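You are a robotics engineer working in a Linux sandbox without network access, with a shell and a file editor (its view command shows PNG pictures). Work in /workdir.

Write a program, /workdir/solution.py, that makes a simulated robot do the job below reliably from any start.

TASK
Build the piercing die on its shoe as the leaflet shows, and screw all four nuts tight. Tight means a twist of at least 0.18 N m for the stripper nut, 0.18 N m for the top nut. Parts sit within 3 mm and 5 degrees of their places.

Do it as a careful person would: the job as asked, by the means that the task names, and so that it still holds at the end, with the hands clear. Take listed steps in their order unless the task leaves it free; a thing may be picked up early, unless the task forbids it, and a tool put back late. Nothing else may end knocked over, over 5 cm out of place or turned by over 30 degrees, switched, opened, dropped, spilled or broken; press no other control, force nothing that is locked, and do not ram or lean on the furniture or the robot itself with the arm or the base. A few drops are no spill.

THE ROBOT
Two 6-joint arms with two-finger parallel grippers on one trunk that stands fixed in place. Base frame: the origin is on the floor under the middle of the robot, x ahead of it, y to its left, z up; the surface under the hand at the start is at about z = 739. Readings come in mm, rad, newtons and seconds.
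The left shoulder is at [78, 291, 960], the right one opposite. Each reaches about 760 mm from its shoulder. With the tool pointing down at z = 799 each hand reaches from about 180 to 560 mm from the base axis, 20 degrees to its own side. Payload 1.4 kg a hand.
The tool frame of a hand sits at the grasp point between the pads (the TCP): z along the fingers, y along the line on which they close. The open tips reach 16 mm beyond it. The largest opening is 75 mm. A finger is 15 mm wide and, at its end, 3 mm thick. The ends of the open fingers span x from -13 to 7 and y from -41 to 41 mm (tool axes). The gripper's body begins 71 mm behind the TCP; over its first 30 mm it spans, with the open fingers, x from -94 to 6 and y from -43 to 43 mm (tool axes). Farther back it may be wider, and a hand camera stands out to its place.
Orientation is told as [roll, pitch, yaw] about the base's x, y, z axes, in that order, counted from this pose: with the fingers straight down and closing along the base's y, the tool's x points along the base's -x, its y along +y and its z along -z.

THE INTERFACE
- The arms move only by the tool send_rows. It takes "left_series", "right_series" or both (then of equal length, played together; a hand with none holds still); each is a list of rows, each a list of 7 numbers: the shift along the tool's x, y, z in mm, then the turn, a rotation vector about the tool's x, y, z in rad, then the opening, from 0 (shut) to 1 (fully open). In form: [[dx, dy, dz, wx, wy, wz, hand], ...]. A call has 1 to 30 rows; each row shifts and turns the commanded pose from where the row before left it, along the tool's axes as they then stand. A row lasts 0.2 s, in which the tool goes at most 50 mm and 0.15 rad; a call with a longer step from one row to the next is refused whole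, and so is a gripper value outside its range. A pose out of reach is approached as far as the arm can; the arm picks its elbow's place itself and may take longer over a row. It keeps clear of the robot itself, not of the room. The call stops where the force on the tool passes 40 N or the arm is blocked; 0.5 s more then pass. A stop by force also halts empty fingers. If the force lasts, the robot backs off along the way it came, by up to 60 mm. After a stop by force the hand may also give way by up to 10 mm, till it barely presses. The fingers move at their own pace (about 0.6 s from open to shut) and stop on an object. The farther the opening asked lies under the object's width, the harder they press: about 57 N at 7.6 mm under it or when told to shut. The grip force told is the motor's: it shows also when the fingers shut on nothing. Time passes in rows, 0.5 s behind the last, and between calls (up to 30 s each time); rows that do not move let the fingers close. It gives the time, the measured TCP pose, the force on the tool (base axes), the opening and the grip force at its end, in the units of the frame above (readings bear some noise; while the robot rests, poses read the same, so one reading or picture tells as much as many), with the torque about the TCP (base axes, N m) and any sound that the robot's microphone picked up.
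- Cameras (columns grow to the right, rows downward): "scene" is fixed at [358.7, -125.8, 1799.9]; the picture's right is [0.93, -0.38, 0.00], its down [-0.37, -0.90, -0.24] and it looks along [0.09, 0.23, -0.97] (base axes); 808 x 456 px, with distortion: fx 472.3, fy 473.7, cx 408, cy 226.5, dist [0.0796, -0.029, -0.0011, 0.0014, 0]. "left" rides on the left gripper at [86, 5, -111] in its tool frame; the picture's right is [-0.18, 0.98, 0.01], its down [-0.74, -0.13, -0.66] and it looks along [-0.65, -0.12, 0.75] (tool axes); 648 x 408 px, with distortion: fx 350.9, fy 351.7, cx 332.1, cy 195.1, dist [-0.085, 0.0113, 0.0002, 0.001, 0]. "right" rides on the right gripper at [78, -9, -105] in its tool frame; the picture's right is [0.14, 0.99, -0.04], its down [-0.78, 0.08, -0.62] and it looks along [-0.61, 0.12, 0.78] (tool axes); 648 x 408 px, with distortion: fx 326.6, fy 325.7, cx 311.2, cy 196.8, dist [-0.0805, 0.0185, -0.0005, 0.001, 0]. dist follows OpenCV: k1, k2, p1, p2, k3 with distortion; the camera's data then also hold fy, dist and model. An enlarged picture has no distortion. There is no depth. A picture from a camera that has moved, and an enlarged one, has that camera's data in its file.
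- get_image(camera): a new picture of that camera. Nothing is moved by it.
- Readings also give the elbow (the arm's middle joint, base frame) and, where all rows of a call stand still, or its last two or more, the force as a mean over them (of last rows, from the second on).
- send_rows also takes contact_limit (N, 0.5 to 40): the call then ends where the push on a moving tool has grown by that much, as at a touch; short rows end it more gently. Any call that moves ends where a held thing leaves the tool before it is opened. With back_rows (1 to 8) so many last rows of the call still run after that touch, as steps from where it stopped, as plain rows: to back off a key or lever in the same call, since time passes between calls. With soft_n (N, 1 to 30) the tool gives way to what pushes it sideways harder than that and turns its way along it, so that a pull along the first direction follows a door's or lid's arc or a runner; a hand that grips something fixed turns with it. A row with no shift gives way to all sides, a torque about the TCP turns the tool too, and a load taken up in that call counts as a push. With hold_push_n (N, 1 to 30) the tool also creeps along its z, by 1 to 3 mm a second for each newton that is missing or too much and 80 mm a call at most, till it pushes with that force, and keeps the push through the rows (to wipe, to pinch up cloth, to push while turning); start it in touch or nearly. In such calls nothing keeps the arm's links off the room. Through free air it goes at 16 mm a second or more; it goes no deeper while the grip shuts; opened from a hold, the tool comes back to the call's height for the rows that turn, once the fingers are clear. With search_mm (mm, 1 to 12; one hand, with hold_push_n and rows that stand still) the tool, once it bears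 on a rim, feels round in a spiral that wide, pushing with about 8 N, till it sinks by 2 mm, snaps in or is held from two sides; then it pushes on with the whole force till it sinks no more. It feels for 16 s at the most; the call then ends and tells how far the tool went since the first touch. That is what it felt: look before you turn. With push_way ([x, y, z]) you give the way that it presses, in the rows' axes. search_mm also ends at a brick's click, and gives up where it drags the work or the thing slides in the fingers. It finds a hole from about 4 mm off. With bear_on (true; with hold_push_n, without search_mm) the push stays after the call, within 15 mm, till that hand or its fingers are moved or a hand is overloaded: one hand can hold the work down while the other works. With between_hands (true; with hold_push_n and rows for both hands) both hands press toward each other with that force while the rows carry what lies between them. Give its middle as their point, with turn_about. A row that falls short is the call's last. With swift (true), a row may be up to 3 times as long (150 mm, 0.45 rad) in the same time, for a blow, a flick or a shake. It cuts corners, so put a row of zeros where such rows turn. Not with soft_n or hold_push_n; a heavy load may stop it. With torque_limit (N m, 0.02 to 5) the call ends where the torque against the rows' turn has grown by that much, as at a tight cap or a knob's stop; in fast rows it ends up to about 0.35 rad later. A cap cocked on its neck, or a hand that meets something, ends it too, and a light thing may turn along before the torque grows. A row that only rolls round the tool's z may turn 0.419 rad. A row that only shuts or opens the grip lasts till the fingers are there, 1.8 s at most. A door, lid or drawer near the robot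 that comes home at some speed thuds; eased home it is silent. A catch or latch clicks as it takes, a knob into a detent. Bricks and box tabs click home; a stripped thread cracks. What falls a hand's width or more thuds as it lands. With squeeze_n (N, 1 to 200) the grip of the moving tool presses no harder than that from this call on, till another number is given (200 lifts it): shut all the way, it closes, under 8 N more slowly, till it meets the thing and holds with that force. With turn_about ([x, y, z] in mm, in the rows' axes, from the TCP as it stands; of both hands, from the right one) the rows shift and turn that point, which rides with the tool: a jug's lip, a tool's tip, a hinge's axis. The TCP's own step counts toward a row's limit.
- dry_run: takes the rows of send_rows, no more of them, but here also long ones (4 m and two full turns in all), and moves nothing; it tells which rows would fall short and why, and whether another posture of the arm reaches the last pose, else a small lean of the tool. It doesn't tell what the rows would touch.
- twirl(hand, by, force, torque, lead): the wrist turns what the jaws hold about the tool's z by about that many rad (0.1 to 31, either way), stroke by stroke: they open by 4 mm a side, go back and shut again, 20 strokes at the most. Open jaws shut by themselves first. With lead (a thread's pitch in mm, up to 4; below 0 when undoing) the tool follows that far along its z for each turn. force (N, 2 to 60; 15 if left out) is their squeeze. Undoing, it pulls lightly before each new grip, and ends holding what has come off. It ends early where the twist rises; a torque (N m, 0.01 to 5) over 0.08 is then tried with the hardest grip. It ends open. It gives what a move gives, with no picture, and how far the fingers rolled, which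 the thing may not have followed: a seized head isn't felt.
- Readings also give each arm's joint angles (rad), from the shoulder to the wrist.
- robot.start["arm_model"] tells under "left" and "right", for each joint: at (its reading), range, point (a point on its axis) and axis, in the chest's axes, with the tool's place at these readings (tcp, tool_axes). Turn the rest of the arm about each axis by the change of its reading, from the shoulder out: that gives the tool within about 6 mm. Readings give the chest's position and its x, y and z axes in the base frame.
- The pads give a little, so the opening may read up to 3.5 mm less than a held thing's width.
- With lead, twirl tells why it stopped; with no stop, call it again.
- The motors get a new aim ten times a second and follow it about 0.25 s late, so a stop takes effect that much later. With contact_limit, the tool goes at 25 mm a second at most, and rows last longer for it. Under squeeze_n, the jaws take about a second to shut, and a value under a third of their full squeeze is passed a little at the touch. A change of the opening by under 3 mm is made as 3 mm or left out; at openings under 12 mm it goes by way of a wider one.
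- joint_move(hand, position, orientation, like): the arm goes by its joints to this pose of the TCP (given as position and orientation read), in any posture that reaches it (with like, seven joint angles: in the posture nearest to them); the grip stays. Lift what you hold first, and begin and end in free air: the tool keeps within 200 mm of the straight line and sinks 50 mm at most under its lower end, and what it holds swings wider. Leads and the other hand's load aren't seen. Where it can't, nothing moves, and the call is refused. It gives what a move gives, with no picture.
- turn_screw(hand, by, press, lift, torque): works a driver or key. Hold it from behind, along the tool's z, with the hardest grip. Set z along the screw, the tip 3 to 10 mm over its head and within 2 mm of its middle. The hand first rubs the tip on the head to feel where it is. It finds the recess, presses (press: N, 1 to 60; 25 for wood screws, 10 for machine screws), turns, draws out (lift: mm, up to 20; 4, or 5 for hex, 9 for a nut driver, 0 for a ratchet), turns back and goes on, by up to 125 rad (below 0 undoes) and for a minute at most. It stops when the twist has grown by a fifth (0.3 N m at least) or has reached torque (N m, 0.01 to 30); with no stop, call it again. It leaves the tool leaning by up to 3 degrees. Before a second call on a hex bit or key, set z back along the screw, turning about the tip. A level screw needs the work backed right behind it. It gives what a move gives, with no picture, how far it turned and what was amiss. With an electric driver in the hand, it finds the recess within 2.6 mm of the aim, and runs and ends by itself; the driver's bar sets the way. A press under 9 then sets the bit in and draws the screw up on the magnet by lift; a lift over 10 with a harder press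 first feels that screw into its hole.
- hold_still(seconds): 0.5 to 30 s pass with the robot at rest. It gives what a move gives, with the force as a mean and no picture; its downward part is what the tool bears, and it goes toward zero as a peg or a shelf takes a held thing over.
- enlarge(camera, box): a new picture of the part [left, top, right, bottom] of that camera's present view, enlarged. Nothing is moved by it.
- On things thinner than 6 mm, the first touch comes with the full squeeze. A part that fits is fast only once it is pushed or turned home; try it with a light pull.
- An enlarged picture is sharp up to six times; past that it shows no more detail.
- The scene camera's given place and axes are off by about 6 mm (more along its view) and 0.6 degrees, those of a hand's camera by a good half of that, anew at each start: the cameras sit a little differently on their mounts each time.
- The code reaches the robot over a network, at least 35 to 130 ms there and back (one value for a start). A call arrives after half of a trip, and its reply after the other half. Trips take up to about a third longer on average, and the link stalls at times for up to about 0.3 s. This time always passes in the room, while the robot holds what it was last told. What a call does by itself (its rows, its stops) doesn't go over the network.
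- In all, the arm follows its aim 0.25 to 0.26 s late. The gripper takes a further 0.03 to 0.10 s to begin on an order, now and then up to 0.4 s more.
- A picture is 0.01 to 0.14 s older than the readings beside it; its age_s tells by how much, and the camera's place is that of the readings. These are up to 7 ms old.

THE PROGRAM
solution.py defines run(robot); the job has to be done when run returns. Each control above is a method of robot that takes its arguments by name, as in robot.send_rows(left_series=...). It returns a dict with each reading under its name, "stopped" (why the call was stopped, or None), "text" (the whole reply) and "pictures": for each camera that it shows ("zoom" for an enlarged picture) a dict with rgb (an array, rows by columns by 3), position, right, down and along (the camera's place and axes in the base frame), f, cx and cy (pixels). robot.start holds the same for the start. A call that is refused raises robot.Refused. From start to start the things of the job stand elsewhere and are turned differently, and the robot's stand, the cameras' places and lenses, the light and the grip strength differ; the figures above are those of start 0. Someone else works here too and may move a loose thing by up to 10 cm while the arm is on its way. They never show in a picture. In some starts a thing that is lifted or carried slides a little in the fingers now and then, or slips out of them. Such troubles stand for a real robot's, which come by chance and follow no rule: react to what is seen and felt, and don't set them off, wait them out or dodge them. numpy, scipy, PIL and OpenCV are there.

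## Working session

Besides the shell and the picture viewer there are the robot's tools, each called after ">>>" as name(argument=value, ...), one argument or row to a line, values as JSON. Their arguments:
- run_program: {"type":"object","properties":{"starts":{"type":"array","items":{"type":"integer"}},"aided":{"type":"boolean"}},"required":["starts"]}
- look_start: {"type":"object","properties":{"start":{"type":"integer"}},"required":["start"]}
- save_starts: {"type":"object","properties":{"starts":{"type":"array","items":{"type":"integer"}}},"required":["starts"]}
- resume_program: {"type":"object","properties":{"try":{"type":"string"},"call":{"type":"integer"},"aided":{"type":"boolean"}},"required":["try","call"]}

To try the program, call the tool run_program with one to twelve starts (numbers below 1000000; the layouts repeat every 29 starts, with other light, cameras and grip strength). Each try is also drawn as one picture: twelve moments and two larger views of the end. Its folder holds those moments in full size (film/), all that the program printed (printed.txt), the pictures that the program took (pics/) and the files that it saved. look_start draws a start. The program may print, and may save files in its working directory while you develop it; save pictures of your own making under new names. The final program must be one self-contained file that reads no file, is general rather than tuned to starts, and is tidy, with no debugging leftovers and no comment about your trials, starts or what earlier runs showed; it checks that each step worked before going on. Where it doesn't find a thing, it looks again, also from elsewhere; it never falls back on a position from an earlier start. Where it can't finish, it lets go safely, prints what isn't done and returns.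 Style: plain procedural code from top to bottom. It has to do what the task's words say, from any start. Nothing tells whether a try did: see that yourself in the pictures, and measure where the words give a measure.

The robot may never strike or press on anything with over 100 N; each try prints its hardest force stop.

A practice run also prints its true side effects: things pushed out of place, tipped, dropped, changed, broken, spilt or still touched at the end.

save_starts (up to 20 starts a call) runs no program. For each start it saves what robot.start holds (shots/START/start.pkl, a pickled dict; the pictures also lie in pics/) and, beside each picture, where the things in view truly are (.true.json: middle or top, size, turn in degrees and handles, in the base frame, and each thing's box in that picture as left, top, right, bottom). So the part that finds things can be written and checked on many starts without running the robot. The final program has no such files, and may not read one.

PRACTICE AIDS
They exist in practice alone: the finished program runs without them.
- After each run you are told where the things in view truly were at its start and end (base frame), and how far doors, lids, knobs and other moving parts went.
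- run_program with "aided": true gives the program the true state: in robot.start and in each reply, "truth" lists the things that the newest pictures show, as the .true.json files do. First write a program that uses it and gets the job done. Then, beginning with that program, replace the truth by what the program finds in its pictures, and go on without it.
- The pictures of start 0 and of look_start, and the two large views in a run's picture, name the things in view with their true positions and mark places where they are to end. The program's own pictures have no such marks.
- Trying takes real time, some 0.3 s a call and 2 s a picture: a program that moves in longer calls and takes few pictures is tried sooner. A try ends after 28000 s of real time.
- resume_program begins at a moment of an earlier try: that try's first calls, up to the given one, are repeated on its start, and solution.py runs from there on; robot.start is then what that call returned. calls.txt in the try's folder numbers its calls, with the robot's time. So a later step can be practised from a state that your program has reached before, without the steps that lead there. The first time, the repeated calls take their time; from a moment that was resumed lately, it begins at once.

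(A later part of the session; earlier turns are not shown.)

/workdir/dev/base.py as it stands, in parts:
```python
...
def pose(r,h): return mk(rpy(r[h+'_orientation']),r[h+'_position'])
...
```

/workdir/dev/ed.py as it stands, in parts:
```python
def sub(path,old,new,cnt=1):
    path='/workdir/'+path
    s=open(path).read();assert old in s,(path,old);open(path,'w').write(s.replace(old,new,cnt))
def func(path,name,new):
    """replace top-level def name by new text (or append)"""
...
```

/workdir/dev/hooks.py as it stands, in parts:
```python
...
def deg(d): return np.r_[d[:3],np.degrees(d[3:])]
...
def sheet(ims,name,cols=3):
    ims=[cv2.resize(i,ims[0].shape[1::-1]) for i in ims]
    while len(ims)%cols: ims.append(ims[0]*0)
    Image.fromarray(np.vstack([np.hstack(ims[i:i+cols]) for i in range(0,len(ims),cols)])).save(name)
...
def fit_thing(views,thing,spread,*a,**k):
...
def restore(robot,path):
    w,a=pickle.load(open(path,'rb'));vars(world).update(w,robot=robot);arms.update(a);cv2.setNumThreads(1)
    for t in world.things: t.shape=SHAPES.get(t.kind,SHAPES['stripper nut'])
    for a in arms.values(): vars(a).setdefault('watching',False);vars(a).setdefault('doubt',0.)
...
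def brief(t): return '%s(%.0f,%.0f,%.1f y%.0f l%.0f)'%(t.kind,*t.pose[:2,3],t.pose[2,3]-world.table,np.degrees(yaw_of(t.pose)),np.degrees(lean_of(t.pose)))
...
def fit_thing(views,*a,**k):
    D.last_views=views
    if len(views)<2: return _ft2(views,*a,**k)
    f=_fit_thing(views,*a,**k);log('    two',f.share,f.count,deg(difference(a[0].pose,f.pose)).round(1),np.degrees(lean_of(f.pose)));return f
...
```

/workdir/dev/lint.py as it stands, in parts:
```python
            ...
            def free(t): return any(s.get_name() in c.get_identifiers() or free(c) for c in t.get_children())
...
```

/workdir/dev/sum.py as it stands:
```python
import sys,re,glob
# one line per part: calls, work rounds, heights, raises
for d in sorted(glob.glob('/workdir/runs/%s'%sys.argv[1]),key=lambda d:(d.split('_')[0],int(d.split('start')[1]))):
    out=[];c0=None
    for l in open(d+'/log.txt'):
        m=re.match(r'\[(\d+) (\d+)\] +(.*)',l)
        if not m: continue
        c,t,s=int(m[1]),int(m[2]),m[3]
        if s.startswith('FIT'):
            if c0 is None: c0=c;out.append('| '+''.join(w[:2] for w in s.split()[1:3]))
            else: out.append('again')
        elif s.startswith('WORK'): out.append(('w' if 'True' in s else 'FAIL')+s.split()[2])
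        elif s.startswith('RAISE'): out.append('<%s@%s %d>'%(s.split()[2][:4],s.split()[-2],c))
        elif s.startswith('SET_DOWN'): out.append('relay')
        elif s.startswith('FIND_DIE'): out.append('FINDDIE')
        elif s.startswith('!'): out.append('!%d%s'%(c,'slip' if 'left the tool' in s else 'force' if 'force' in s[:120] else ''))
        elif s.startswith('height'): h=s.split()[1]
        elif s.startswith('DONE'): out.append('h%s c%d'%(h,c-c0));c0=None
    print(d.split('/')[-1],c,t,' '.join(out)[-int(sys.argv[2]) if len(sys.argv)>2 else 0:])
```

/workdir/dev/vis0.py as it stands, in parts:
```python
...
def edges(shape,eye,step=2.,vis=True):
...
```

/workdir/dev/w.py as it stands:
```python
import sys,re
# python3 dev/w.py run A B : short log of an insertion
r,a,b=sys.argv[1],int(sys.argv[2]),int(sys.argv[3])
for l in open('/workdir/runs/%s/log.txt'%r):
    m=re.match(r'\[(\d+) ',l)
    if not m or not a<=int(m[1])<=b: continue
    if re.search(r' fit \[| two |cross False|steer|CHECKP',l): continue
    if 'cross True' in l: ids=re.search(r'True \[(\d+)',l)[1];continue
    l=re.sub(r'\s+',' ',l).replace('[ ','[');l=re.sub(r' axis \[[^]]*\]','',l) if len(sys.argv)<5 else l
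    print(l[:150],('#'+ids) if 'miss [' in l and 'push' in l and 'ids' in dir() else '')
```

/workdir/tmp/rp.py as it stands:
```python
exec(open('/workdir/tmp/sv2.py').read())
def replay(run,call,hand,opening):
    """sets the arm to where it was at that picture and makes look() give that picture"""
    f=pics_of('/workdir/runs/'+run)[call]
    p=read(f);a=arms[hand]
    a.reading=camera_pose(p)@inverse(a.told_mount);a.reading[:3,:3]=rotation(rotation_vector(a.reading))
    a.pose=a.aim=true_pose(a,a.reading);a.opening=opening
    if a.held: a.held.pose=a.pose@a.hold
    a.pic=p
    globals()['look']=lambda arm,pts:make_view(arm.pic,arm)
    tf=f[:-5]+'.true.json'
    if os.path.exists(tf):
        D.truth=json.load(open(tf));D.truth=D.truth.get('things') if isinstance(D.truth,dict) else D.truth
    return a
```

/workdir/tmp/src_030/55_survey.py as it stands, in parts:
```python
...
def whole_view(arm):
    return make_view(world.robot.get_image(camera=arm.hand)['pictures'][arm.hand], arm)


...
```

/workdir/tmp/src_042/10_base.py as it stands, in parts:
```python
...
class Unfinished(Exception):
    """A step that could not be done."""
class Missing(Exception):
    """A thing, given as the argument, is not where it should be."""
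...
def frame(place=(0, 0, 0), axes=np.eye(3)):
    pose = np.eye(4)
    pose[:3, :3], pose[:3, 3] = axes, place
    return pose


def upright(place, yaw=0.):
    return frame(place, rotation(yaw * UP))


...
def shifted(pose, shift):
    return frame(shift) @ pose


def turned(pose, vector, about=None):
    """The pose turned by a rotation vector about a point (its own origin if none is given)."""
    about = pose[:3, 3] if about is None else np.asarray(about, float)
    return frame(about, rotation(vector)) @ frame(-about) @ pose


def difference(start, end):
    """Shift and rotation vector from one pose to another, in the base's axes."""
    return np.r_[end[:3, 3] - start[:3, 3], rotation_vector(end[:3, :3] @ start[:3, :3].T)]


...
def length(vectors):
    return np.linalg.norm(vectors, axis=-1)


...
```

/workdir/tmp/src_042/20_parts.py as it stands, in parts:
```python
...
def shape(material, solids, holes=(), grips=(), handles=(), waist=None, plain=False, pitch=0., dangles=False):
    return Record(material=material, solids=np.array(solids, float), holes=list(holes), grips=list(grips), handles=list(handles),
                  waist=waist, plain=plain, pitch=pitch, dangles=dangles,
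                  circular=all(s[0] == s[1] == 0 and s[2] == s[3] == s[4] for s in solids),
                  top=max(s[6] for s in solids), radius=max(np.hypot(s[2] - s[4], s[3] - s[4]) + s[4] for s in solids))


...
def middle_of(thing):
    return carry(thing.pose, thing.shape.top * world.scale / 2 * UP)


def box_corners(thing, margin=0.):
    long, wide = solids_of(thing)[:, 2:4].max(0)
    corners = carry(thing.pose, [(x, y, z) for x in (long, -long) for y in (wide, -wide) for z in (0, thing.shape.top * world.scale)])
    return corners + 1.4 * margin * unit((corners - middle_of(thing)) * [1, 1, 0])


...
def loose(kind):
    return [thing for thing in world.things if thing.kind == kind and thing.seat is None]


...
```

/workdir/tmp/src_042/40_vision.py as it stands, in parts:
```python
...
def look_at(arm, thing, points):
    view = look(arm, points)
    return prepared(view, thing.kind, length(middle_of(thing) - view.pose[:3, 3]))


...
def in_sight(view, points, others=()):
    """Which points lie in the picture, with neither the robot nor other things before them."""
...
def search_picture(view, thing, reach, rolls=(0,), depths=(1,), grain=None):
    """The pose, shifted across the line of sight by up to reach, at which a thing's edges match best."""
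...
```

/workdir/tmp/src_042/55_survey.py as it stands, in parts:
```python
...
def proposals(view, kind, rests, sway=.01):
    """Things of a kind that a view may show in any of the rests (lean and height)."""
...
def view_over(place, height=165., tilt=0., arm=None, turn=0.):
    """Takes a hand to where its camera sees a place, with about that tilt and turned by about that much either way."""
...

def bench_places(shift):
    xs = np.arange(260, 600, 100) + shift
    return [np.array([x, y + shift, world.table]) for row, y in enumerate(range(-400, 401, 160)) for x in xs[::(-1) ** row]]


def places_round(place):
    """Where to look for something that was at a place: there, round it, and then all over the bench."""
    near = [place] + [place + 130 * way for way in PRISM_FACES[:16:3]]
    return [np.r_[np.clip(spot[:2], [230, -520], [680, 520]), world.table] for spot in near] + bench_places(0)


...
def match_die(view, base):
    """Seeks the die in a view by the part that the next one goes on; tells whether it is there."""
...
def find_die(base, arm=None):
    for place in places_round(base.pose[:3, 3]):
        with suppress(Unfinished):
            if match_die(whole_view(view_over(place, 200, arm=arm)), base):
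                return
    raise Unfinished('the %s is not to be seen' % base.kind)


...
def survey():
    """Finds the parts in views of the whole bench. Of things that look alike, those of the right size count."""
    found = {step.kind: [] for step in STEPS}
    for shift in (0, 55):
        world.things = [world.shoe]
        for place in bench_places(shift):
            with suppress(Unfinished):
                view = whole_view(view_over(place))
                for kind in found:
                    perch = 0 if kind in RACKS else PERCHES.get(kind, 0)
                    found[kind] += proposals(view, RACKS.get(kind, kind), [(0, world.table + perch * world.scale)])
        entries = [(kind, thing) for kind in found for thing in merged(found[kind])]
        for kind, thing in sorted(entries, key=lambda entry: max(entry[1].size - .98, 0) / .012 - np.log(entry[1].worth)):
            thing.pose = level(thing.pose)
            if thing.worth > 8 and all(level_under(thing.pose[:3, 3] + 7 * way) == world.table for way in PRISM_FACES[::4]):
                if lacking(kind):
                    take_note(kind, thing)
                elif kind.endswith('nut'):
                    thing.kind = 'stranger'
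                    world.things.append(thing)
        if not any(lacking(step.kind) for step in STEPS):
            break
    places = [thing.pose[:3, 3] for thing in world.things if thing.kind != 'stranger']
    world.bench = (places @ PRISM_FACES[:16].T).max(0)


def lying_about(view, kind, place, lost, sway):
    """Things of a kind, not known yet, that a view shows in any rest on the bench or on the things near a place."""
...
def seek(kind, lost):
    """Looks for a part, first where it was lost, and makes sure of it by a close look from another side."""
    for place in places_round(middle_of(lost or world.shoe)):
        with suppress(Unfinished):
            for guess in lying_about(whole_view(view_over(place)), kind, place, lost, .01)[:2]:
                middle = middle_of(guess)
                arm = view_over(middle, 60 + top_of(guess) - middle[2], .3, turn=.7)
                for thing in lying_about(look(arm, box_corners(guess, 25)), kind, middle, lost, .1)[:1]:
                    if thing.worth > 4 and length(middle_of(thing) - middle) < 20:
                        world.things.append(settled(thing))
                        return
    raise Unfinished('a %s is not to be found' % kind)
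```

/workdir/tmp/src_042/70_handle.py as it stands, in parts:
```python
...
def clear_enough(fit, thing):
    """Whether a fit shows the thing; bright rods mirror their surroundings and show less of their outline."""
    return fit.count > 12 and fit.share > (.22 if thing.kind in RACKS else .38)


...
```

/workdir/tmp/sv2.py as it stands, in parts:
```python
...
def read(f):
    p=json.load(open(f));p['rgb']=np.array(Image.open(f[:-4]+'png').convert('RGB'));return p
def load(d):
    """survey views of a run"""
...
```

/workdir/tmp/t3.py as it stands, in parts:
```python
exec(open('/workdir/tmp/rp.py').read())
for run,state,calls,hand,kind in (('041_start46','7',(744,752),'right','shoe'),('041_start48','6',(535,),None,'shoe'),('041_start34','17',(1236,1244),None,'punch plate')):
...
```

```bash
cd /workdir && python3 dev/w.py 042_start61 436 560 | cut -c1-130
```

```text
[442 763] gripped 51.5 of 51.77 punch plate(346,-96,-2.0 y-180 l0)  
[445 769] travel left (442,37,862 y-96 t20) miss [1.1 2.6 -4.2 0.9 -0.2 0.1]  
[448 772] LOOKOUT (293,-34,956 y10 t43) worker (502,33,864 y-96 t20) cpu 0.06  
[449 776] travel right (293,-34,956 y10 t43) miss [-0.5 -0.5 0.8 -0. 0.6 0. ]  
[452 778] miss [-2.8 3.3 -33.9 0.8 0.1 0.1] push 0.0 ERR [-8.9 22. 6.1] tilt 3  
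[455 781] miss [-3.8 3.3 -27.1 2.1 0.1 0.2] push 8.41 ERR [-6.5 23.6 1.3] tilt 0  
[458 784] miss [-1.5 -0.4 -26.4 0.9 0.1 0.2] push 7.85 ERR [-6.9 22.9 0.6] tilt 0  
[461 788] miss [0.3 -1.6 -26.4 0.5 0.4 -0.2] push 11.1 ERR [-6.9 22.9 0.5] tilt 0  
[464 792] miss [2.5 -1.5 -26.4 0.1 -0.6 0. ] push 11.17 ERR [-6.7 22.7 0.6] tilt 1  
[467 795] miss [0.9 -1.2 -26.5 0.1 0. 0. ] push 8.41 ERR [-6.3 23.3 0.6] tilt 0  
[470 799] miss [0.3 0.5 -27. 0.1 -0.2 0.1] push 10.62 ERR [-6.7 22.7 1.2] tilt 1  
[473 803] miss [0.8 -0.8 -26.5 -0.2 0.1 0.3] push 11.74 ERR [-6.3 22.9 0.6] tilt 0  
[476 806] miss [2.2 1. -26.9 -0.1 -0.5 0. ] push 8.89 ERR [-7.4 23.2 1.1] tilt 1  
[479 810] miss [-0.9 -0.9 -27. 0. -0.2 -0. ] push 10.09 ERR [-6.4 24.1 1.2] tilt 1  
[482 814] miss [-0.5 -0.1 -26.4 -0. 0.3 0.1] push 10.88 ERR [-6.9 23.3 0.6] tilt 0  
[485 817] miss [-1.2 1.8 -27.2 0.1 -0.1 0.1] push 9.97 ERR [-7.1 22.4 1.4] tilt 1  
[488 821] miss [0.3 -2.4 -26.4 -0.2 -0.2 -0.2] push 10.79 ERR [-6.6 23.5 0.6] tilt 1  
[491 825] miss [1.1 0.5 -26.5 -0. 0. 0. ] push 10.99 ERR [-7.4 23.7 0.7] tilt 0  
[494 828] miss [-1.4 0.1 -27.1 -0.2 -0.3 -0.2] push 8.77 ERR [-5.8 25. 1.3] tilt 1  
[497 832] miss [1.6 -1.9 -26.5 -0. -0.1 -0. ] push 9.1 ERR [-6. 24. 0.7] tilt 1  
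[501 837] miss [0.5 1.6 -25.7 0.1 0.2 -0.1] push 14.26 ERR [-6.9 22.6 -0.1] tilt 0  
[504 841] miss [-2.1 -0.8 -26. 0.1 0.1 -0.1] push 12.24 ERR [-6.3 24. 0.2] tilt 0  
[507 844] miss [0.6 0.2 -25.9 0.1 0.3 -0.2] push 8.91 ERR [-7.1 23. 0.1] tilt 0  
[510 848] miss [-0.9 2.3 -26.6 0.3 -0. 0.1] push 7.1 ERR [-7.4 23. 0.8] tilt 0  
[513 852] miss [-0.7 -1.9 -25.9 0.1 0.1 -0.1] push 7.55 ERR [-5.7 25.1 0.1] tilt 0  
[513 852] WORK False 64  
[516 859] travel right (270,-430,958 y-29 t9) miss [-0.8 -0.1 -0.7 0.5 0.1 -0.2]  
[517 861] travel left (445,38,862 y-96 t20) miss [-2.8 2.5 -2.8 0.8 0.6 0.2]  
[520 864] LOOKOUT (295,-36,956 y10 t43) worker (506,30,864 y-96 t20) cpu 0.06  
[521 868] travel right (295,-36,956 y10 t43) miss [-0.1 -0.5 -0.5 -0. 0.5 -0.2]  
[524 869] miss [-2.2 0.1 -32.8 0.3 -0.6 0. ] push 0.0 ERR [-5.9 25.2 3.9] tilt 1  
[527 873] miss [-0. -0.2 -26. 0.6 0. -0.2] push 13.43 ERR [-5.3 24.6 0.1] tilt 0  
[530 876] miss [-1. 0.4 -26.6 0.5 0. -0.1] push 11.04 ERR [-4.2 26.9 0.8] tilt 0  
[534 881] miss [0.8 1.6 -25.7 0.5 -0. 0. ] push 9.54 ERR [-5. 25.7 -0.1] tilt 0  
[537 885] miss [-0.2 0.8 -26.1 0.6 0. 0.2] push 12.05 ERR [-4.1 25.5 0.3] tilt 0  
[540 889] miss [1.5 0.8 -25.9 0.5 0. 0.1] push 12.21 ERR [-4.8 25.4 0.1] tilt 1  
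[543 892] miss [-0.5 1.2 -26.8 0.2 -0.1 0.1] push 9.83 ERR [-4.7 25.1 1. ] tilt 1  
[547 897] miss [0.9 -1.7 -25.7 0.1 -0.1 -0.2] push 14.71 ERR [-5.2 25.8 -0.2] tilt 1  
[550 901] miss [0.2 0.8 -26.1 -0.1 0.1 -0. ] push 11.57 ERR [-5.4 25.3 0.2] tilt 1  
[553 904] miss [-1.5 -0.9 -26.5 -0. -0.1 0. ] push 10.42 ERR [-4.7 26.1 0.7] tilt 1  
[556 908] miss [1.3 -0.7 -26. 0.1 -0.2 0.1] push 8.72 ERR [-5.5 24.9 0.2] tilt 1  
[559 912] miss [-1.8 2.6 -26.5 0. 0.3 0.1] push 9.14 ERR [-6.4 24.7 0.7] tilt 0  
```

```bash
cd /workdir && python3 dev/sum.py '042*' 420 | sed 's/<Unfi@choose_grasp [0-9]*> again //g'; grep -B6 -A3 "passed its limit" runs/042_start72/log.txt | cut -c1-260
```

```text
042_start61 723 1119 !130 <Unfi@seek 198> | gupi <Miss@place_part 218> again relay <Miss@choose_grasp 249> again w14 h1.05 c97 | gupi w14 h0.92 c38 | disp w16 h-2.02 c36 | disp w16 h1.22 c40 | pupl relay FAIL64 FAIL65 FAIL63 <Unfi@insert 657> relay again
042_start62 358 674 | gupi <Miss@place_part 151> again <Miss@locate 265> again <Miss@locate 282> again <Miss@locate 298> again <Miss@locate 316> again <Unfi@grip_part 347> again <Unfi@grip_part 358> again <Unfi@choose_grasp 358> <Unfi@build 358>
042_start63 612 957 | gupi <Miss@place_part 136> again relay <Miss@choose_grasp 179> again w19 h0.51 c108 | gupi w14 h-1.4 c39 | disp <Miss@place_part 278> again relay <Miss@choose_grasp 306> again relay <Miss@choose_grasp 341> again relay <Miss@choose_grasp 371> again w21 h1.53 c155 | disp w16 h0.01 c36 | pupl relay w13 h-0.01 c55 | hepu w16 h0.28 c48 | hepu w25 h0.33 c53
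042_start64 554 870 | gupi w15 h1.02 c39 | gupi w25 h0.48 c46 | disp <Miss@place_part 243> again relay <Miss@choose_grasp 268> again relay <Miss@choose_grasp 307> again w19 h-1.23 c127 | disp w16 h0.85 c40 | pupl w13 h0.76 c35 | hepu w21 h0.23 c51 | hepu w49 h0.04 c76
042_start65 614 1351 <Unfi@seek 236> | gupi w19 h1.49 c42 | gupi w14 h-1.08 c38 | disp w22 h0.27 c41 | disp w15 h-1.88 c34 | pupl w15 h0.01 c37 | hepu <Miss@place_part 441> <Unfi@seek 535> again <Unfi@choose_grasp 614> <Unfi@build 614>
042_start66 848 1505 iss@choose_grasp 373> again relay <Miss@choose_grasp 398> again relay <Miss@choose_grasp 432> again relay <Miss@choose_grasp 467> again relay <Miss@choose_grasp 491> again relay <Miss@choose_grasp 525> again relay <Miss@choose_grasp 556> again relay <Miss@choose_grasp 583> again relay <Miss@choose_grasp 607> again w15 h2.56 c422 | disp w16 h0.12 c38 | pupl relay w12 h0.15 c53 | hepu w20 h0.62 c48 | hepu w30 h0.56 c61
042_start68 158 274 !131 !132force !133 !134 <Unfi@travel 134> relay !135 !136 !137 !138 <Unfi@travel 138> relay !139 !140 !141 !142 <Unfi@travel 142> relay !143 !144 !145 !146 <Unfi@travel 146> relay !147 !148 !149 !150 <Unfi@travel 150> relay !151 !152 !153 !154 <Unfi@travel 154> relay !155 !156 !157 !158 <Unfi@travel 158> <Unfi@build 158>
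042_start69 604 1283 | gupi w15 h0.76 c37 | gupi w17 h1.18 c47 | disp w16 h-0.25 c36 | disp w16 h-0.76 c39 | pupl w12 h0.03 c37 | hepu <Miss@place_part 348> again <Miss@locate 479> again <Unfi@choose_grasp 604> <Unfi@build 604>
042_start72 816 1687  relay <Miss@choose_grasp 242> again relay !258slip <Miss@play 258> again relay <Miss@choose_grasp 283> again relay <Miss@choose_grasp 314> again w16 h1.38 c151 | disp w16 h-1.69 c39 | pupl relay w13 h0.35 c57 | hepu <Miss@place_part 468> <Unfi@seek 578> again relay <Miss@choose_grasp 612> <Unfi@seek 727> again !813force <Unfi@grip_part 816> again <Unfi@choose_grasp 816> <Unfi@build 816>
042_start77 609 1209 relay <Miss@choose_grasp 161> <Unfi@seek 234> | gupi w15 h0.81 c37 | gupi w18 h2.02 c39 | disp !322slip <Miss@play 322> again w16 h0.33 c53 | disp w18 h0.3 c40 | pupl w11 h-0.07 c34 | hepu <Miss@place_part 452> again relay <Miss@choose_grasp 574> again <Unfi@grip_part 609> again <Unfi@choose_grasp 609> <Unfi@build 609>
[808 1678]    fit [510] headed punch share 0.32 126 d [-5.35 -4.96 -1.09 -0.    0.   -0.94]
[808 1678]    fit [511] headed punch share 0.3 126 d [-4.43 -6.11 -8.84 -0.    0.    1.  ]
[809 1680]    steer 1 [ 0.6 -0.6  1.6 -0.4  0.5  0.8]
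[810 1680]    fit [512] headed punch share 0.29 126 d [ 0.03 -1.6  -6.78 -0.    0.    1.63]
[811 1681]    steer 1 [-0.3  0.3  8.8 -0.3  1.   0.1]
[812 1681]    fit [513] headed punch share 0.33 126 d [ 0.01 -0.1  -2.16  0.   -0.   -0.03]
[813 1683]   ! send_rows stopped in row 3 (left hand): the force on the tool passed its limit at 41 N (the readings are from after the stop); the commanded pose is now the measured one {'stopped in row 3 (left hand)': 'the force on the tool passed its limit at
[814 1684]    steer 2 [-4.1  0.9  9.6 -0.9  2.   0.1]
[816 1687] RAISE grip_part Unfinished the fingers do not get round the headed punch at grip_part 83
[816 1687] FIT headed punch 12
```

```bash
cd /workdir && awk -F'[][ ]' '$2>=428 && $2<=456' runs/042_start61/log.txt | sed 's/  */ /g' | cut -c1-120 | awk '!(/fit/ && ++n[$1]>5)'
```

```text
[429 739] fit [281] punch plate share 0.51 304 d [ 0.07 -0.4 0.67 0.43 0.56 0.54]
[429 739] fit [282] punch plate share 0.5 304 d [ 0.03 -0.38 0.65 0.45 0.57 0.55]
[429 739] fit [283] punch plate share 0.14 291 d [ 0.63 -0.06 2.19 -2.73 -0.34 -0.86]
[429 739] fit [284] punch plate share 0.2 299 d [-4.61 3.34 4.41 3.86 2.82 1.07]
[429 739] fit [285] punch plate share 0.1 318 d [ 3.24 -3.24 -8.39 -2.83 -2.61 0.19]
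[432 744] set down
[432 744] GRIP punch plate(359,-100,0.5 y-180 l0) left cost 3.83 take (356,-100,748 y0 t20) give (501,31,820 y-96 t20)
[433 751] travel right (270,-430,958 y-29 t9) miss [-0.9 -0.3 0.8 0.7 0.7 -0. ]
[434 756] travel left (356,-100,809 y0 t20) miss [-1.1 -0.8 1.7 -0.5 0.2 -0.6]
[435 756] fit [287] punch plate share 0.39 204 d [ 8.15 3.73 -2.95 -0. -0. 0.06]
[435 756] fit [288] punch plate share 0.47 177 d [-8.93 3.52 -2.91 0. 0. 0.1 ]
[435 756] fit [289] punch plate share 0.45 207 d [13.94 3.77 -2.95 -0. 0. 0.13]
[436 758] steer 1 [ 2. -0. -0.7 0.2 -0.4 0.6]
[437 758] fit [290] punch plate share 0.4 203 d [-3.31 -0.18 0.46 -0. -0. -0.3 ]
[438 760] steer 1 [ 0.1 1.3 -0.5 0.4 -0.3 0. ]
[439 760] fit [291] punch plate share 0.2 231 d [ 4.95 0.37 2.15 -0. 0. -0.1 ]
[441 762] steer 2 [-0.6 0. -0.7 -0. 0. -0. ]
[442 763] gripped 51.5 of 51.77 punch plate(346,-96,-2.0 y-180 l0)
[444 765] fit [292] punch plate share 0.27 215 d [ 4.94 0.76 2.89 -0.61 -2.59 1.53]
[444 765] fit [293] punch plate share 0.3 218 d [ 6.13 0.76 2.7 -0.17 -2.53 1.45]
[444 765] fit [294] punch plate share 0.19 206 d [ 0.63 0.87 -0.48 0.01 0.85 0.14]
[444 765] fit [295] punch plate share 0.19 225 d [ 9.62 1.43 7.4 0.12 -5.46 0.62]
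[444 765] fit [296] punch plate share 0.12 200 d [ 0.28 2.98 -2.8 0.02 0.9 0.87]
[445 769] travel left (442,37,862 y-96 t20) miss [ 1.1 2.6 -4.2 0.9 -0.2 0.1]
[446 769] fit [298] shoe share 0.73 138 d [ 3.62 0.55 -0.33 -0.34 0.65 0.03]
[446 769] fit [299] shoe share 0.72 138 d [ 3.62 0.53 -0.34 -0.35 0.66 0.03]
[446 769] fit [300] shoe share 0.72 138 d [ 3.61 0.56 -0.31 -0.35 0.66 0.04]
[447 769] fit [301] punch plate share 0.2 202 d [ 1.25 0.38 1.57 0.54 -0.52 1.14]
[447 769] fit [302] punch plate share 0.22 203 d [ 1.47 1.26 2.14 0.64 -0.69 1.23]
[447 769] fit [303] punch plate share 0.16 198 d [ 2.86 1.68 -2.05 1.09 2.01 0.52]
[447 769] fit [304] punch plate share 0.29 217 d [ 2.88 -7.63 5.82 -4.93 -1.71 0.65]
[447 769] fit [305] punch plate share 0.15 187 d [ 3.8 6.78 -7.38 3.38 1.01 0.71]
[448 772] LOOKOUT (293,-34,956 y10 t43) worker (502,33,864 y-96 t20) cpu 0.06
[449 776] travel right (293,-34,956 y10 t43) miss [-0.5 -0.5 0.8 -0. 0.6 0. ]
[451 778] fit [307] punch plate share 0.17 206 d [ 0.17 -0.61 1.57 0.27 0.85 0.35]
[451 778] fit [308] punch plate share 0.18 206 d [ 0.12 -0.76 1.53 0.3 1.05 0.39]
[451 778] fit [309] punch plate share 0.15 200 d [ 2.48 2.99 -3.94 2.54 -0.93 0.28]
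[451 778] fit [310] punch plate share 0.26 220 d [-2.19 -6.46 4.06 -3.22 2.73 0.02]
[451 778] fit [311] punch plate share 0.11 198 d [ 3.77 -3.18 -0.04 -1.25 0.74 1.15]
[452 778] fit [313] punch plate share 0.28 276 d [ 6.38 -21.57 -4.66 0.9 1.62 -0.1 ]
[452 778] fit [314] punch plate share 0.3 278 d [ -0.04 -21.73 -2.23 1.63 2.41 1.59]
[452 778] fit [315] punch plate share 0.21 284 d [ 8.28 -19.6 -5.31 -0.26 1.57 -2.53]
[452 778] miss [ -2.8 3.3 -33.9 0.8 0.1 0.1] axis [ -2.8 3.3 -33.9] push 0.0 ERR [-8.9 22. 6.1] tilt 3
[454 781] fit [316] punch plate share 0.2 209 d [-0.21 -0.88 0.53 0.64 0.06 -0.28]
[455 781] fit [317] punch plate share 0.51 254 d [ 4. -19.58 4.63 1.51 0.15 -0.81]
[455 781] fit [318] punch plate share 0.65 255 d [ 0.01 -22.03 6. 1.97 0.48 0.14]
[455 781] fit [319] punch plate share 0.42 259 d [ 14.59 -17.38 0.69 1.14 -0.74 -1.42]
[455 781] fit [320] shoe share 0.24 426 d [ 0.07 18.03 -2.55 1.38 -1.58 4.35]
[455 781] fit [321] shoe share 0.21 428 d [-17.94 12.14 8.31 -0.86 0.74 1.15]
[455 781] miss [ -3.8 3.3 -27.1 2.1 0.1 0.2] axis [ -3.8 3.3 -27.1] push 8.41 ERR [-6.5 23.6 1.3] tilt 0
```

```bash
cd /workdir && python3 dev/sh.py 2 042_start61 288 289 291 318; awk -F'[][ ]' '$2>=415 && $2<=429' runs/042_start61/log.txt | sed 's/  */ /g' | cut -c1-140 | awk '!(/fit/ && ++n[$1]>1)'
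```

```text
[415 719] steer 1 [-0.3 -0. 0.1 -0.2 -0. -0.3]
[416 719] fit [279] punch plate share 0.59 309 d [-1.41 1.39 0.01 0. 0. 0.27]
[419 723] steer 3 [-0.1 1.1 0.4 0.1 -0.1 0.1]
[420 724] gripped 5.2 of 6.11 punch plate(598,-6,-1.3 y73 l0)
[422 726] fit [280] punch plate share 0.74 289 d [ 0.52 0.06 0.78 0.05 -0.18 0.07]
[422 726] SET_DOWN [ 360. -100. 727.78]
[423 732] travel right (400,-104,777 y130 t30) miss [ 5. -2.7 -3.2 -1. -1.4 0.1]
[429 739] fit [281] punch plate share 0.51 304 d [ 0.07 -0.4 0.67 0.43 0.56 0.54]
```

View /workdir/tmp/a.png

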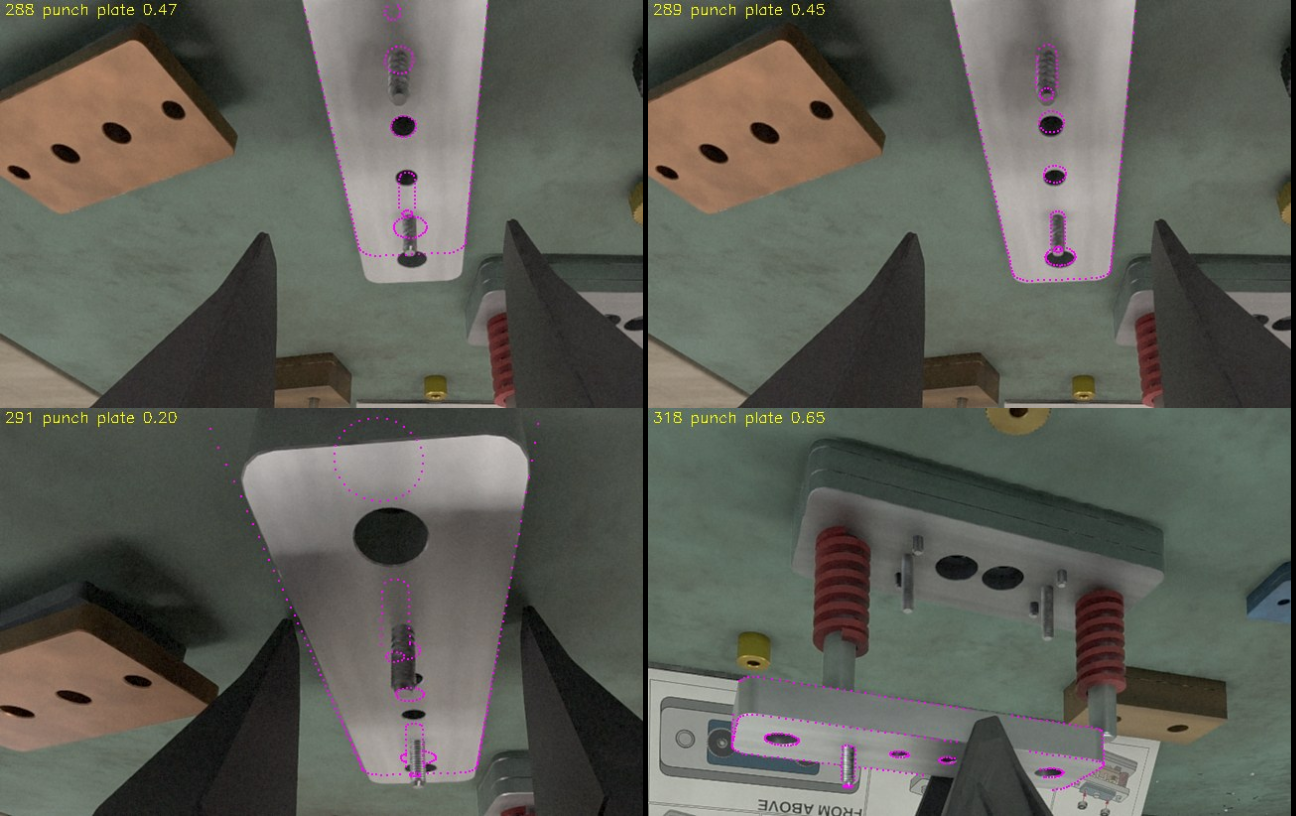

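```bash
cd /workdir && cat > tmp/e.py <<'EOF'
exec(open('dev/ed.py').read())
func('src/70_handle.py','best_fit','''
def best_fit(view, thing, spread, reach, shifts=()):
    """Seeks a thing near its expected pose, also at the given shifts from it, and fits its edges.
    A plate that fits poorly may be off by one of its holes, so it is tried further along, too.
    """
    starts = [search_picture(view, thing, reach, depths=[depth]) for depth in ((1, .97, 1.03) if reach > 10 else (1,))]
    starts += [shifted(thing.pose, shift) for shift in shifts]
    found = max((fit_thing([view], thing, spread, start=start) for start in starts), key=lambda fit: fit.share)
    if thing.shape.radius > 40 and found.share < .55:
        expected, centre, needed = thing.pose, found.pose, max(found.share + .12, .5)
        for along in np.array([-24, -12, 12, 24]) * world.scale:
            thing.pose = centre @ frame([along, 0, 0])
            other = fit_thing([view], thing, spread, start=search_picture(view, thing, 6))
            if other.share > max(needed, found.share) and other.count > .7 * found.count:
                found = other
        thing.pose = expected
    return found
''')
func('src/70_handle.py','measure','')
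func('src/70_handle.py','locate','''
def locate(arm, thing, reach):
    """Measures a thing that lies free. Its lean is known, though a long thing shows the camera's."""
    sway = .015 if thing.shape.radius > 40 else 1e-4
    found = best_fit(look_at(arm, thing, box_corners(thing, reach + 2)), thing, [reach, reach, 3, sway, sway, .1], reach)
    if not clear_enough(found, thing):
        raise Missing(thing)
    thing.pose = turned(found.pose, difference(found.pose, thing.pose)[3:] * [1, 1, 0])
''')
EOF
python3 tmp/e.py; grep -n "measure(" src/*.py dev/hooks.py
cat > tmp/t5.py <<'EOF'
exec(open('/workdir/tmp/rp.py').read())
run='042_start61';restore(None,'/workdir/runs/%s/state_5.pkl'%run)
th=loose('punch plate')[0]
_bf=best_fit
def best_fit(*a,**k):
    f=_bf(*a,**k);print('   ',f.share,f.count,deg(difference(a[1].pose,f.pose)));return f
for c,x,r,op in ((435,359,22,70),(437,350,5,70),(439,346,5,70)):
    th.pose=upright([x,-97 if r<10 else -100,world.table-1],np.pi)
    a=replay(run,c,'left',op);locate(a,th,r);print(brief(th))
EOF
python3 tmp/t5.py; grep -E "SEEK|lying|travel|cand top" runs/042_start65/log.txt | awk -F'[][ ]' '$2>=60 && $2<=236' | cut -c1-110 | sed 's/miss.*//' | grep -vE "lying \[\]" | awk '/travel/{printf "%s ",$0;next}{print}' | sed 's/travel//g;s/  */ /g' | cut -c1-2500
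```

```text
    0.8565311298537824 207 [15.8   4.07 -1.48 -0.26 -0.22  0.59]
punch plate(375,-96,-2.5 y-179 l0)
    0.7850606475759176 228 [21.37  0.77 -0.97 -0.13 -0.17  0.28]
punch plate(371,-96,-2.0 y-180 l0)
    0.6687208993928835 265 [23.48  1.42 -0.39 -0.16  0.05  0.19]
punch plate(369,-96,-1.4 y-180 l0)
[61 87] right (412,55,888 y77 t11) [69 99] right (270,-430,964 y-29 t9) [71 104] right (273,-415,899 y70 t0) [73 110] right (347,-416,899 y-10 t0) [75 115] right (432,-413,899 y-10 t5) [77 119] right (517,-411,899 y-10 t10) [79 124] right (519,-258,899 y-0 t10) [81 129] right (450,-258,899 y-0 t0) [83 134] right (353,-259,899 y10 t0) [85 140] right (273,-255,899 y70 t0) [87 144] right (273,-95,899 y70 t0) [89 150] right (357,-100,899 y20 t0) [91 155] right (439,-102,899 y10 t5) [93 160] right (506,-108,899 y10 t15) [95 166] right (270,-430,964 y-29 t9) [96 170] left (510,99,899 y-10 t15) [98 174] left (441,93,899 y-10 t5) [100 179] left (358,91,899 y-20 t0) [102 185] left (267,89,899 y-70 t0) [104 189] left (267,249,899 y-70 t0) [106 195] left (356,250,899 y-10 t0) [108 200] left (454,249,899 y-0 t0) [110 204] left (524,250,899 y-0 t10) [112 209] left (506,401,899 y10 t15) [114 213] left (438,406,899 y10 t5) [116 217] left (353,408,899 y10 t0) [118 224] left (267,409,899 y-70 t0) [120 231] left (270,430,964 y29 t9) [121 235] right (328,-360,899 y70 t0) [123 241] right (405,-363,899 y-0 t0) [125 246] right (490,-363,899 y-0 t5) [127 251] right (539,-365,899 y-0 t20) [129 256] right (543,-218,899 y10 t20) [131 260] right (494,-207,899 y10 t5) [133 264] right (408,-204,899 y10 t0) [135 270] right (328,-200,899 y70 t0) [137 274] right (328,-40,899 y70 t0) [139 280] right (398,-50,899 y20 t5) [141 284] right (467,-62,899 y20 t15) [143 288] right (523,-62,899 y10 t25) [145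 294] right (270,-430,964 y-29 t9) [146 298] left (547,157,899 y-10 t20) [148 302] left (481,151,899 y-10 t10) [150 306] left (411,145,899 y-10 t0) [152 311] left (322,144,899 y-70 t0) [154 316] left (322,304,899 y-70 t0) [156 322] left (409,304,899 y-0 t0) [158 326] left (494,304,899 y-0 t5) [160 330] left (544,305,899 y-0 t20) [162 334] left (544,453,899 y10 t20) [164 338] left (478,458,899 y10 t10) [166 342] left (408,463,899 y10 t0) [168 348] left (322,464,899 y-70 t0) [169 348] cand top nut (272,438,0.0 y-0 l1) w11 s1.000
[170 348] SEEK top nut None
[171 355] left (403,94,899 y-20 t0) [173 362] left (485,102,899 y-10 t15) [175 368] left (450,214,899 y-10 t0) [177 376] left (320,184,899 y-70 t0) [179 382] left (291,42,899 y-70 t0) [181 391] left (270,430,964 y29 t9) [182 394] right (387,-72,899 y20 t5) [184 403] right (270,-430,964 y-29 t9) [185 407] left (479,61,899 y-20 t15) [187 415] left (270,430,964 y29 t9) [188 419] right (283,-371,899 y80 t15) [190 424] right (347,-416,899 y-10 t0) [192 428] right (432,-413,899 y-10 t5) [194 431] right (517,-411,899 y-10 t10) [196 434] right (519,-258,899 y-0 t10) [198 437] right (450,-258,899 y-0 t0) [200 441] right (353,-259,899 y10 t0) [202 448] right (273,-255,899 y70 t0) [204 453] right (273,-95,899 y70 t0) [206 458] right (357,-100,899 y20 t0) [208 465] right (439,-102,899 y10 t5) [210 472] right (506,-108,899 y10 t15) [212 480] right (270,-430,964 y-29 t9) [213 484] left (510,99,899 y-10 t15) [215 488] left (441,93,899 y-10 t5) [217 494] left (358,91,899 y-20 t0) [219 500] left (267,89,899 y-70 t0) [221 506] left (267,249,899 y-70 t0) [223 510] left (356,250,899 y-10 t0) [225 517] left (454,249,899 y-0 t0) [227 524] left (524,250,899 y-0 t10) [229 529] left (506,401,899 y10 t15) [231 535] left (438,406,899 y10 t5) [233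 539] left (353,408,899 y10 t0) [235 544] left (267,409,899 y-70 t0) 
```

View /workdir/runs/042_start65/pics/000_scene.png

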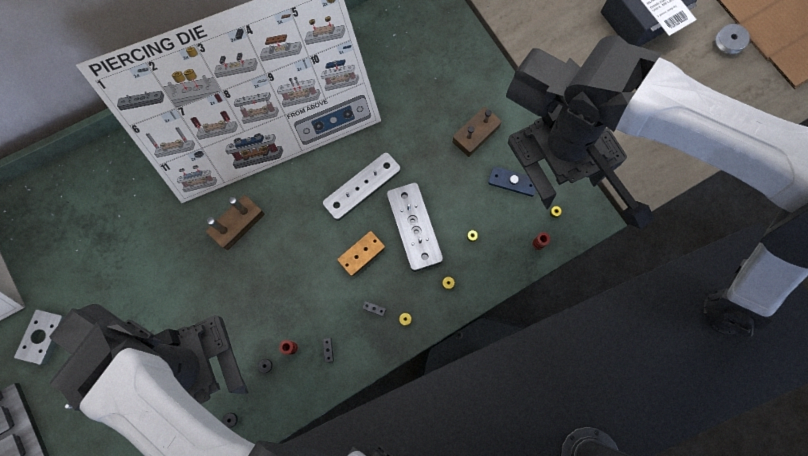

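```bash
cd /workdir && cat > tmp/t6.py <<'EOF'
exec(open('/workdir/tmp/sv2.py').read())
V=load('/workdir/runs/042_start65')
print(len(V))
xs,ys=np.arange(150,800,5),np.arange(-650,700,5)
G=np.stack(np.broadcast_arrays(xs[:,None],ys[None,:],world.table),-1).reshape(-1,3).astype(float)
ims=[]
for VV in (V[:24],V[24:]):
    C=sum((in_sight(v,G)&(length(G-v.pose[:3,3])<1.7*(v.pose[2,3]-world.table))).astype(int) for v in VV).reshape(len(xs),len(ys))
    im=cv2.resize(np.dstack([np.clip(C*50,0,250).astype(np.uint8)]*3),None,fx=4,fy=4,interpolation=0)
    for f in glob.glob('/workdir/shots/*/*.true.json')+glob.glob('/workdir/shots/*/pics/*.true.json'):
        T=json.load(open(f));T=T.get('things') if isinstance(T,dict) else T
        for t in T:
            if t['name'] in SHAPES: cv2.circle(im,(int((t['centre'][1]+650)*.8),int((t['centre'][0]-150)*.8)),3,(255,0,0),-1)
    ims.append(im[::-1,::-1])
sheet(ims,'/workdir/tmp/a.png',1)
EOF
python3 tmp/t6.py
```

```text
48
```

View /workdir/tmp/a.png

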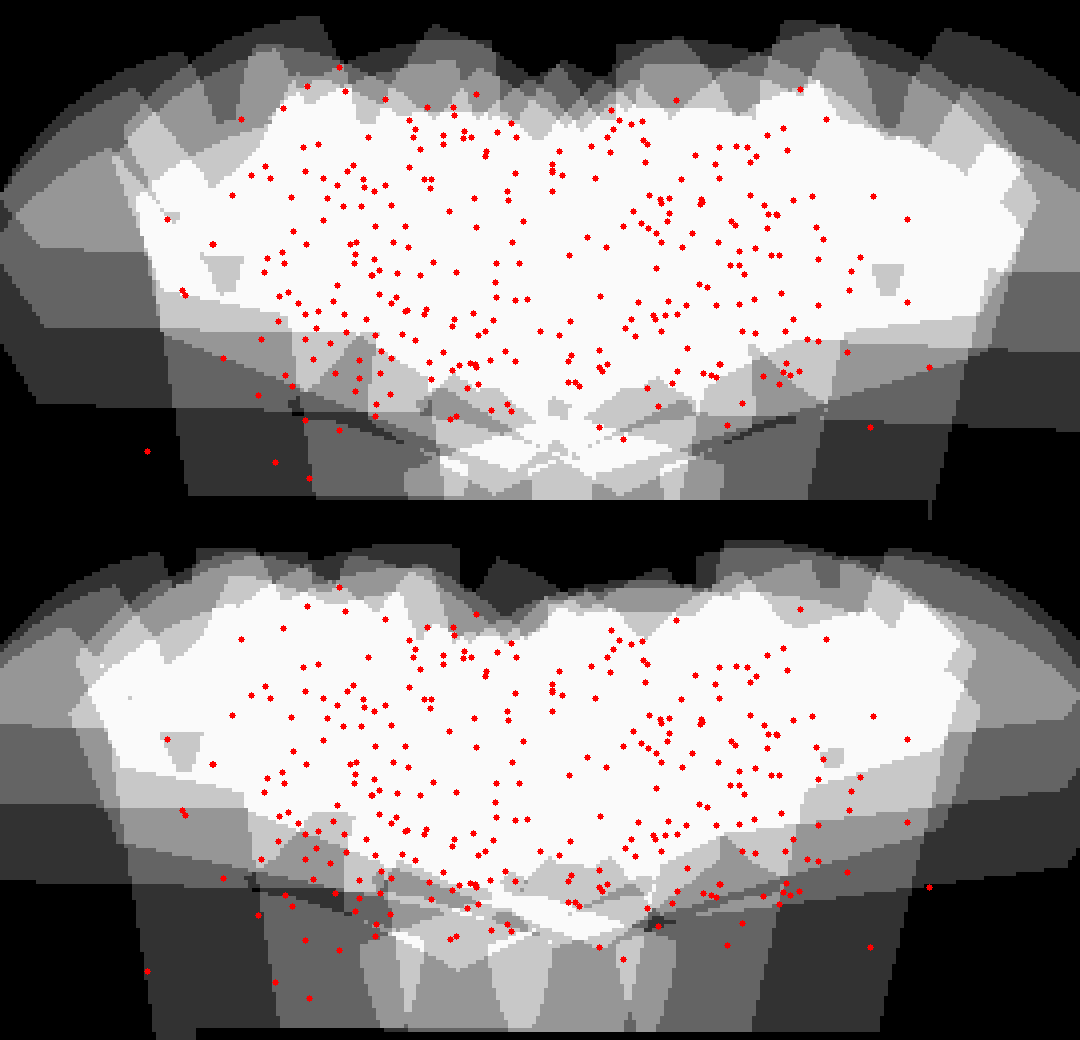

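```bash
cd /workdir && cat > tmp/e.py <<'EOF'
exec(open('dev/ed.py').read())
sub('src/55_survey.py','''def bench_places(shift):''','''def views_over(places, height=165., arm=None):
    """Whole views of places, one after the other. In the corners next to the robot the hand looks both ways."""
    for place in places:
        for turn in (0, 2.5) if place[0] <= 330 and abs(place[1]) > 200 else (0,):
            with suppress(Unfinished):
                yield place, whole_view(view_over(place, height, 0, arm, turn))


def bench_places(shift):''')
sub('src/55_survey.py','''    for place in places_round(base.pose[:3, 3]):
        with suppress(Unfinished):
            if match_die(whole_view(view_over(place, 200, arm=arm)), base):
                return
    raise Unfinished('the %s is not to be seen' % base.kind)
''','''    if not any(match_die(view, base) for _, view in views_over(places_round(base.pose[:3, 3]), 200, arm)):
        raise Unfinished('the %s is not to be seen' % base.kind)
''')
sub('src/55_survey.py','''        for place in bench_places(shift):
            with suppress(Unfinished):
                view = whole_view(view_over(place))
                for kind in found:
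                    perch = 0 if kind in RACKS else PERCHES.get(kind, 0)
                    found[kind] += proposals(view, RACKS.get(kind, kind), [(0, world.table + perch * world.scale)])
''','''        for _, view in views_over(bench_places(shift)):
            for kind in found:
                perch = 0 if kind in RACKS else PERCHES.get(kind, 0)
                found[kind] += proposals(view, RACKS.get(kind, kind), [(0, world.table + perch * world.scale)])
''')
sub('src/55_survey.py','''    for place in places_round(middle_of(lost or world.shoe)):
        with suppress(Unfinished):
            for guess in lying_about(whole_view(view_over(place)), kind, place, lost, .01)[:2]:''','''    for place, view in views_over(places_round(middle_of(lost or world.shoe))):
        with suppress(Unfinished):
            for guess in lying_about(view, kind, place, lost, .01)[:2]:''')
EOF
python3 tmp/e.py
for a in "65 442 462" "69 349 362" "77 162 172" "62 152 165" "72 469 478"; do set -- $a; echo == $1; grep -E "lying|cand" runs/042_start$1/log.txt | awk -F'[][ ]' -v a=$2 -v b=$3 '$2>=a && $2<=b' | cut -c1-150; done
```

```text
== 65
[444 828] cand headed punch (535,-137,7.6 y-0 l1) w5 s1.000 (607,-233,27.7 y7 l90) w5 s1.000 (729,-229,13.7 y-173 l90) w3 s1.000 (494,-247,28.0 y6 l91
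[444 828] lying [] 331
[446 835] cand headed punch (539,-136,7.6 y0 l0) w8 s1.000 (576,-230,33.4 y6 l91) w6 s1.000 (607,-249,6.6 y6 l91) w4 s1.000 (671,-236,13.5 y-173 l90) 
[446 835] lying ['headed punch(607,-249,6.6 y6 l91)', 'headed punch(656,-244,5.9 y6 l91)', 'headed punch(633,-247,6.1 y6 l91)', 'headed punch(538,-258
[448 842] lying [] 333
[450 844] lying [] 334
[453 852] cand headed punch (541,-130,8.5 y-0 l2) w21 s1.000 (548,-142,0.0 y-0 l2) w10 s1.000 (566,181,98.5 y-92 l87) w5 s1.000 (642,165,27.9 y92 l88)
[453 852] lying [] 335
[455 862] lying [] 336
[458 877] cand headed punch (640,88,21.3 y92 l89) w11 s1.000 (537,-136,7.6 y-0 l0) w8 s1.000 (629,115,21.4 y-89 l90) w6 s1.000 (639,121,13.8 y-89 l90)
[458 877] lying ['headed punch(648,164,6.1 y-89 l91)', 'headed punch(661,153,6.1 y-87 l91)'] 337
[461 889] lying [] 338
== 69
[352 563] cand headed punch (610,77,28.9 y-9 l92) w2 s1.000 (682,212,6.4 y-116 l91) w1 s1.000 (657,204,28.9 y-117 l91) w1 s1.000 (690,190,6.7 y-116 l9
[352 563] lying ['headed punch(682,212,6.4 y-116 l91)', 'headed punch(690,190,6.7 y-116 l92)', 'headed punch(626,75,0.0 y0 l1)'] 280
[354 569] cand headed punch (657,168,13.3 y-118 l92) w36 s1.000 (646,236,6.6 y-97 l96) w4 s1.000 (635,229,14.5 y-96 l96) w3 s1.000 (616,147,14.4 y72 l
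[354 569] lying ['headed punch(657,168,13.3 y-118 l92)', 'headed punch(646,236,6.6 y-97 l96)', 'headed punch(635,229,14.5 y-96 l96)', 'headed punch(61
[356 572] lying [] 282
[358 575] cand headed punch (655,69,8.1 y0 l3) w3 s1.000 (670,67,-0.0 y-0 l2) w1 s1.000 (638,71,14.5 y-6 l93) w1 s1.000 (660,175,14.5 y-117 l89) w1 s1
[358 575] lying ['headed punch(670,67,-0.0 y-0 l2)', 'headed punch(638,71,14.5 y-6 l93)'] 283
[360 579] cand headed punch (628,45,6.4 y-98 l94) w7 s1.000 (622,55,14.5 y-97 l95) w7 s1.000
[360 579] lying ['headed punch(628,45,6.4 y-98 l94)', 'headed punch(622,55,14.5 y-97 l95)'] 284
[362 582] cand headed punch (619,80,13.0 y-110 l83) w22 s1.000 (627,75,5.2 y-110 l83) w20 s1.000 (622,73,8.0 y0 l3) w3 s1.000 (619,92,6.4 y-102 l90) w
[362 582] lying ['headed punch(619,80,13.0 y-110 l83)', 'headed punch(627,75,5.2 y-110 l83)', 'headed punch(622,73,8.0 y0 l3)', 'headed punch(619,92,6
== 77
[165 304] lying [] 49
[167 310] cand top nut (751,-20,12.0 y-177 l89) w0 s1.000
[167 310] lying ['top nut(751,-20,12.0 y-177 l89)'] 50
[169 316] lying [] 51
[172 324] lying [] 52
== 62
[154 274] lying [] 55
[156 279] cand guide pillar (573,285,7.9 y-0 l2) w10 s1.000 (583,291,0.0 y-0 l2) w6 s1.000 (516,-65,28.6 y-90 l90) w5 s1.000 (729,164,6.8 y74 l91) w2 
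[156 279] lying ['guide pillar(729,164,6.8 y74 l91)', 'guide pillar(726,153,6.8 y92 l91)', 'guide pillar(499,57,28.4 y97 l89)'] 56
[158 285] lying [] 57
[160 287] lying [] 58
[162 290] cand guide pillar (311,97,6.8 y80 l91) w16 s1.000 (381,132,15.0 y-82 l92) w10 s1.000 (384,107,14.7 y-82 l91) w9 s1.000 (325,193,15.0 y-99 l9
[162 290] lying ['guide pillar(311,97,6.8 y80 l91)', 'guide pillar(381,132,15.0 y-82 l92)', 'guide pillar(384,107,14.7 y-82 l91)', 'guide pillar(325,1
[164 295] cand guide pillar (377,127,18.5 y-87 l86) w29 s1.000 (399,46,6.8 y95 l92) w8 s1.000 (315,116,6.8 y79 l92) w1 s1.000 (307,101,14.7 y76 l95) w
[164 295] lying ['guide pillar(315,116,6.8 y79 l92)', 'guide pillar(307,101,14.7 y76 l95)', 'guide pillar(311,101,6.8 y76 l95)'] 60
== 72
[472 764] cand headed punch (377,-198,6.2 y-54 l89) w1 s1.000 (351,66,14.9 y-130 l89) w1 s1.000 (414,47,13.9 y92 l89) w1 s1.000 (454,-109,6.2 y78 l91)
[472 764] lying ['headed punch(320,24,6.2 y50 l93)'] 354
[474 772] cand headed punch (389,37,21.6 y101 l77) w3 s1.000 (395,32,13.9 y102 l76) w1 s1.000
[474 772] lying ['headed punch(395,32,13.9 y102 l76)'] 355
[476 776] cand headed punch (707,164,15.0 y96 l89) w5 s1.000 (687,162,28.1 y95 l89) w2 s1.000 (417,-37,92.2 y77 l92) w2 s1.000 (720,173,6.2 y96 l89) w
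[476 776] lying ['headed punch(720,173,6.2 y96 l89)'] 356
[478 785] lying [] 357
```

```bash
cd /workdir && cat > tmp/m.py <<'EOF'
import cv2,numpy as np,sys
ims=[cv2.resize(cv2.imread('/workdir/runs/%s/dbg/%04d.jpg'%(a.split(':')[0],int(a.split(':')[1]))),(648,408)) for a in sys.argv[2:]]
c=int(sys.argv[1])
while len(ims)%c: ims.append(ims[0]*0)
cv2.imwrite('/workdir/tmp/a.png',np.vstack([np.hstack(ims[i:i+c]) for i in range(0,len(ims),c)]))
EOF
python3 tmp/m.py 2 042_start65:331 042_start69:280 042_start77:49 042_start62:55 042_start62:60 042_start72:355
```

```text
(no output)
```

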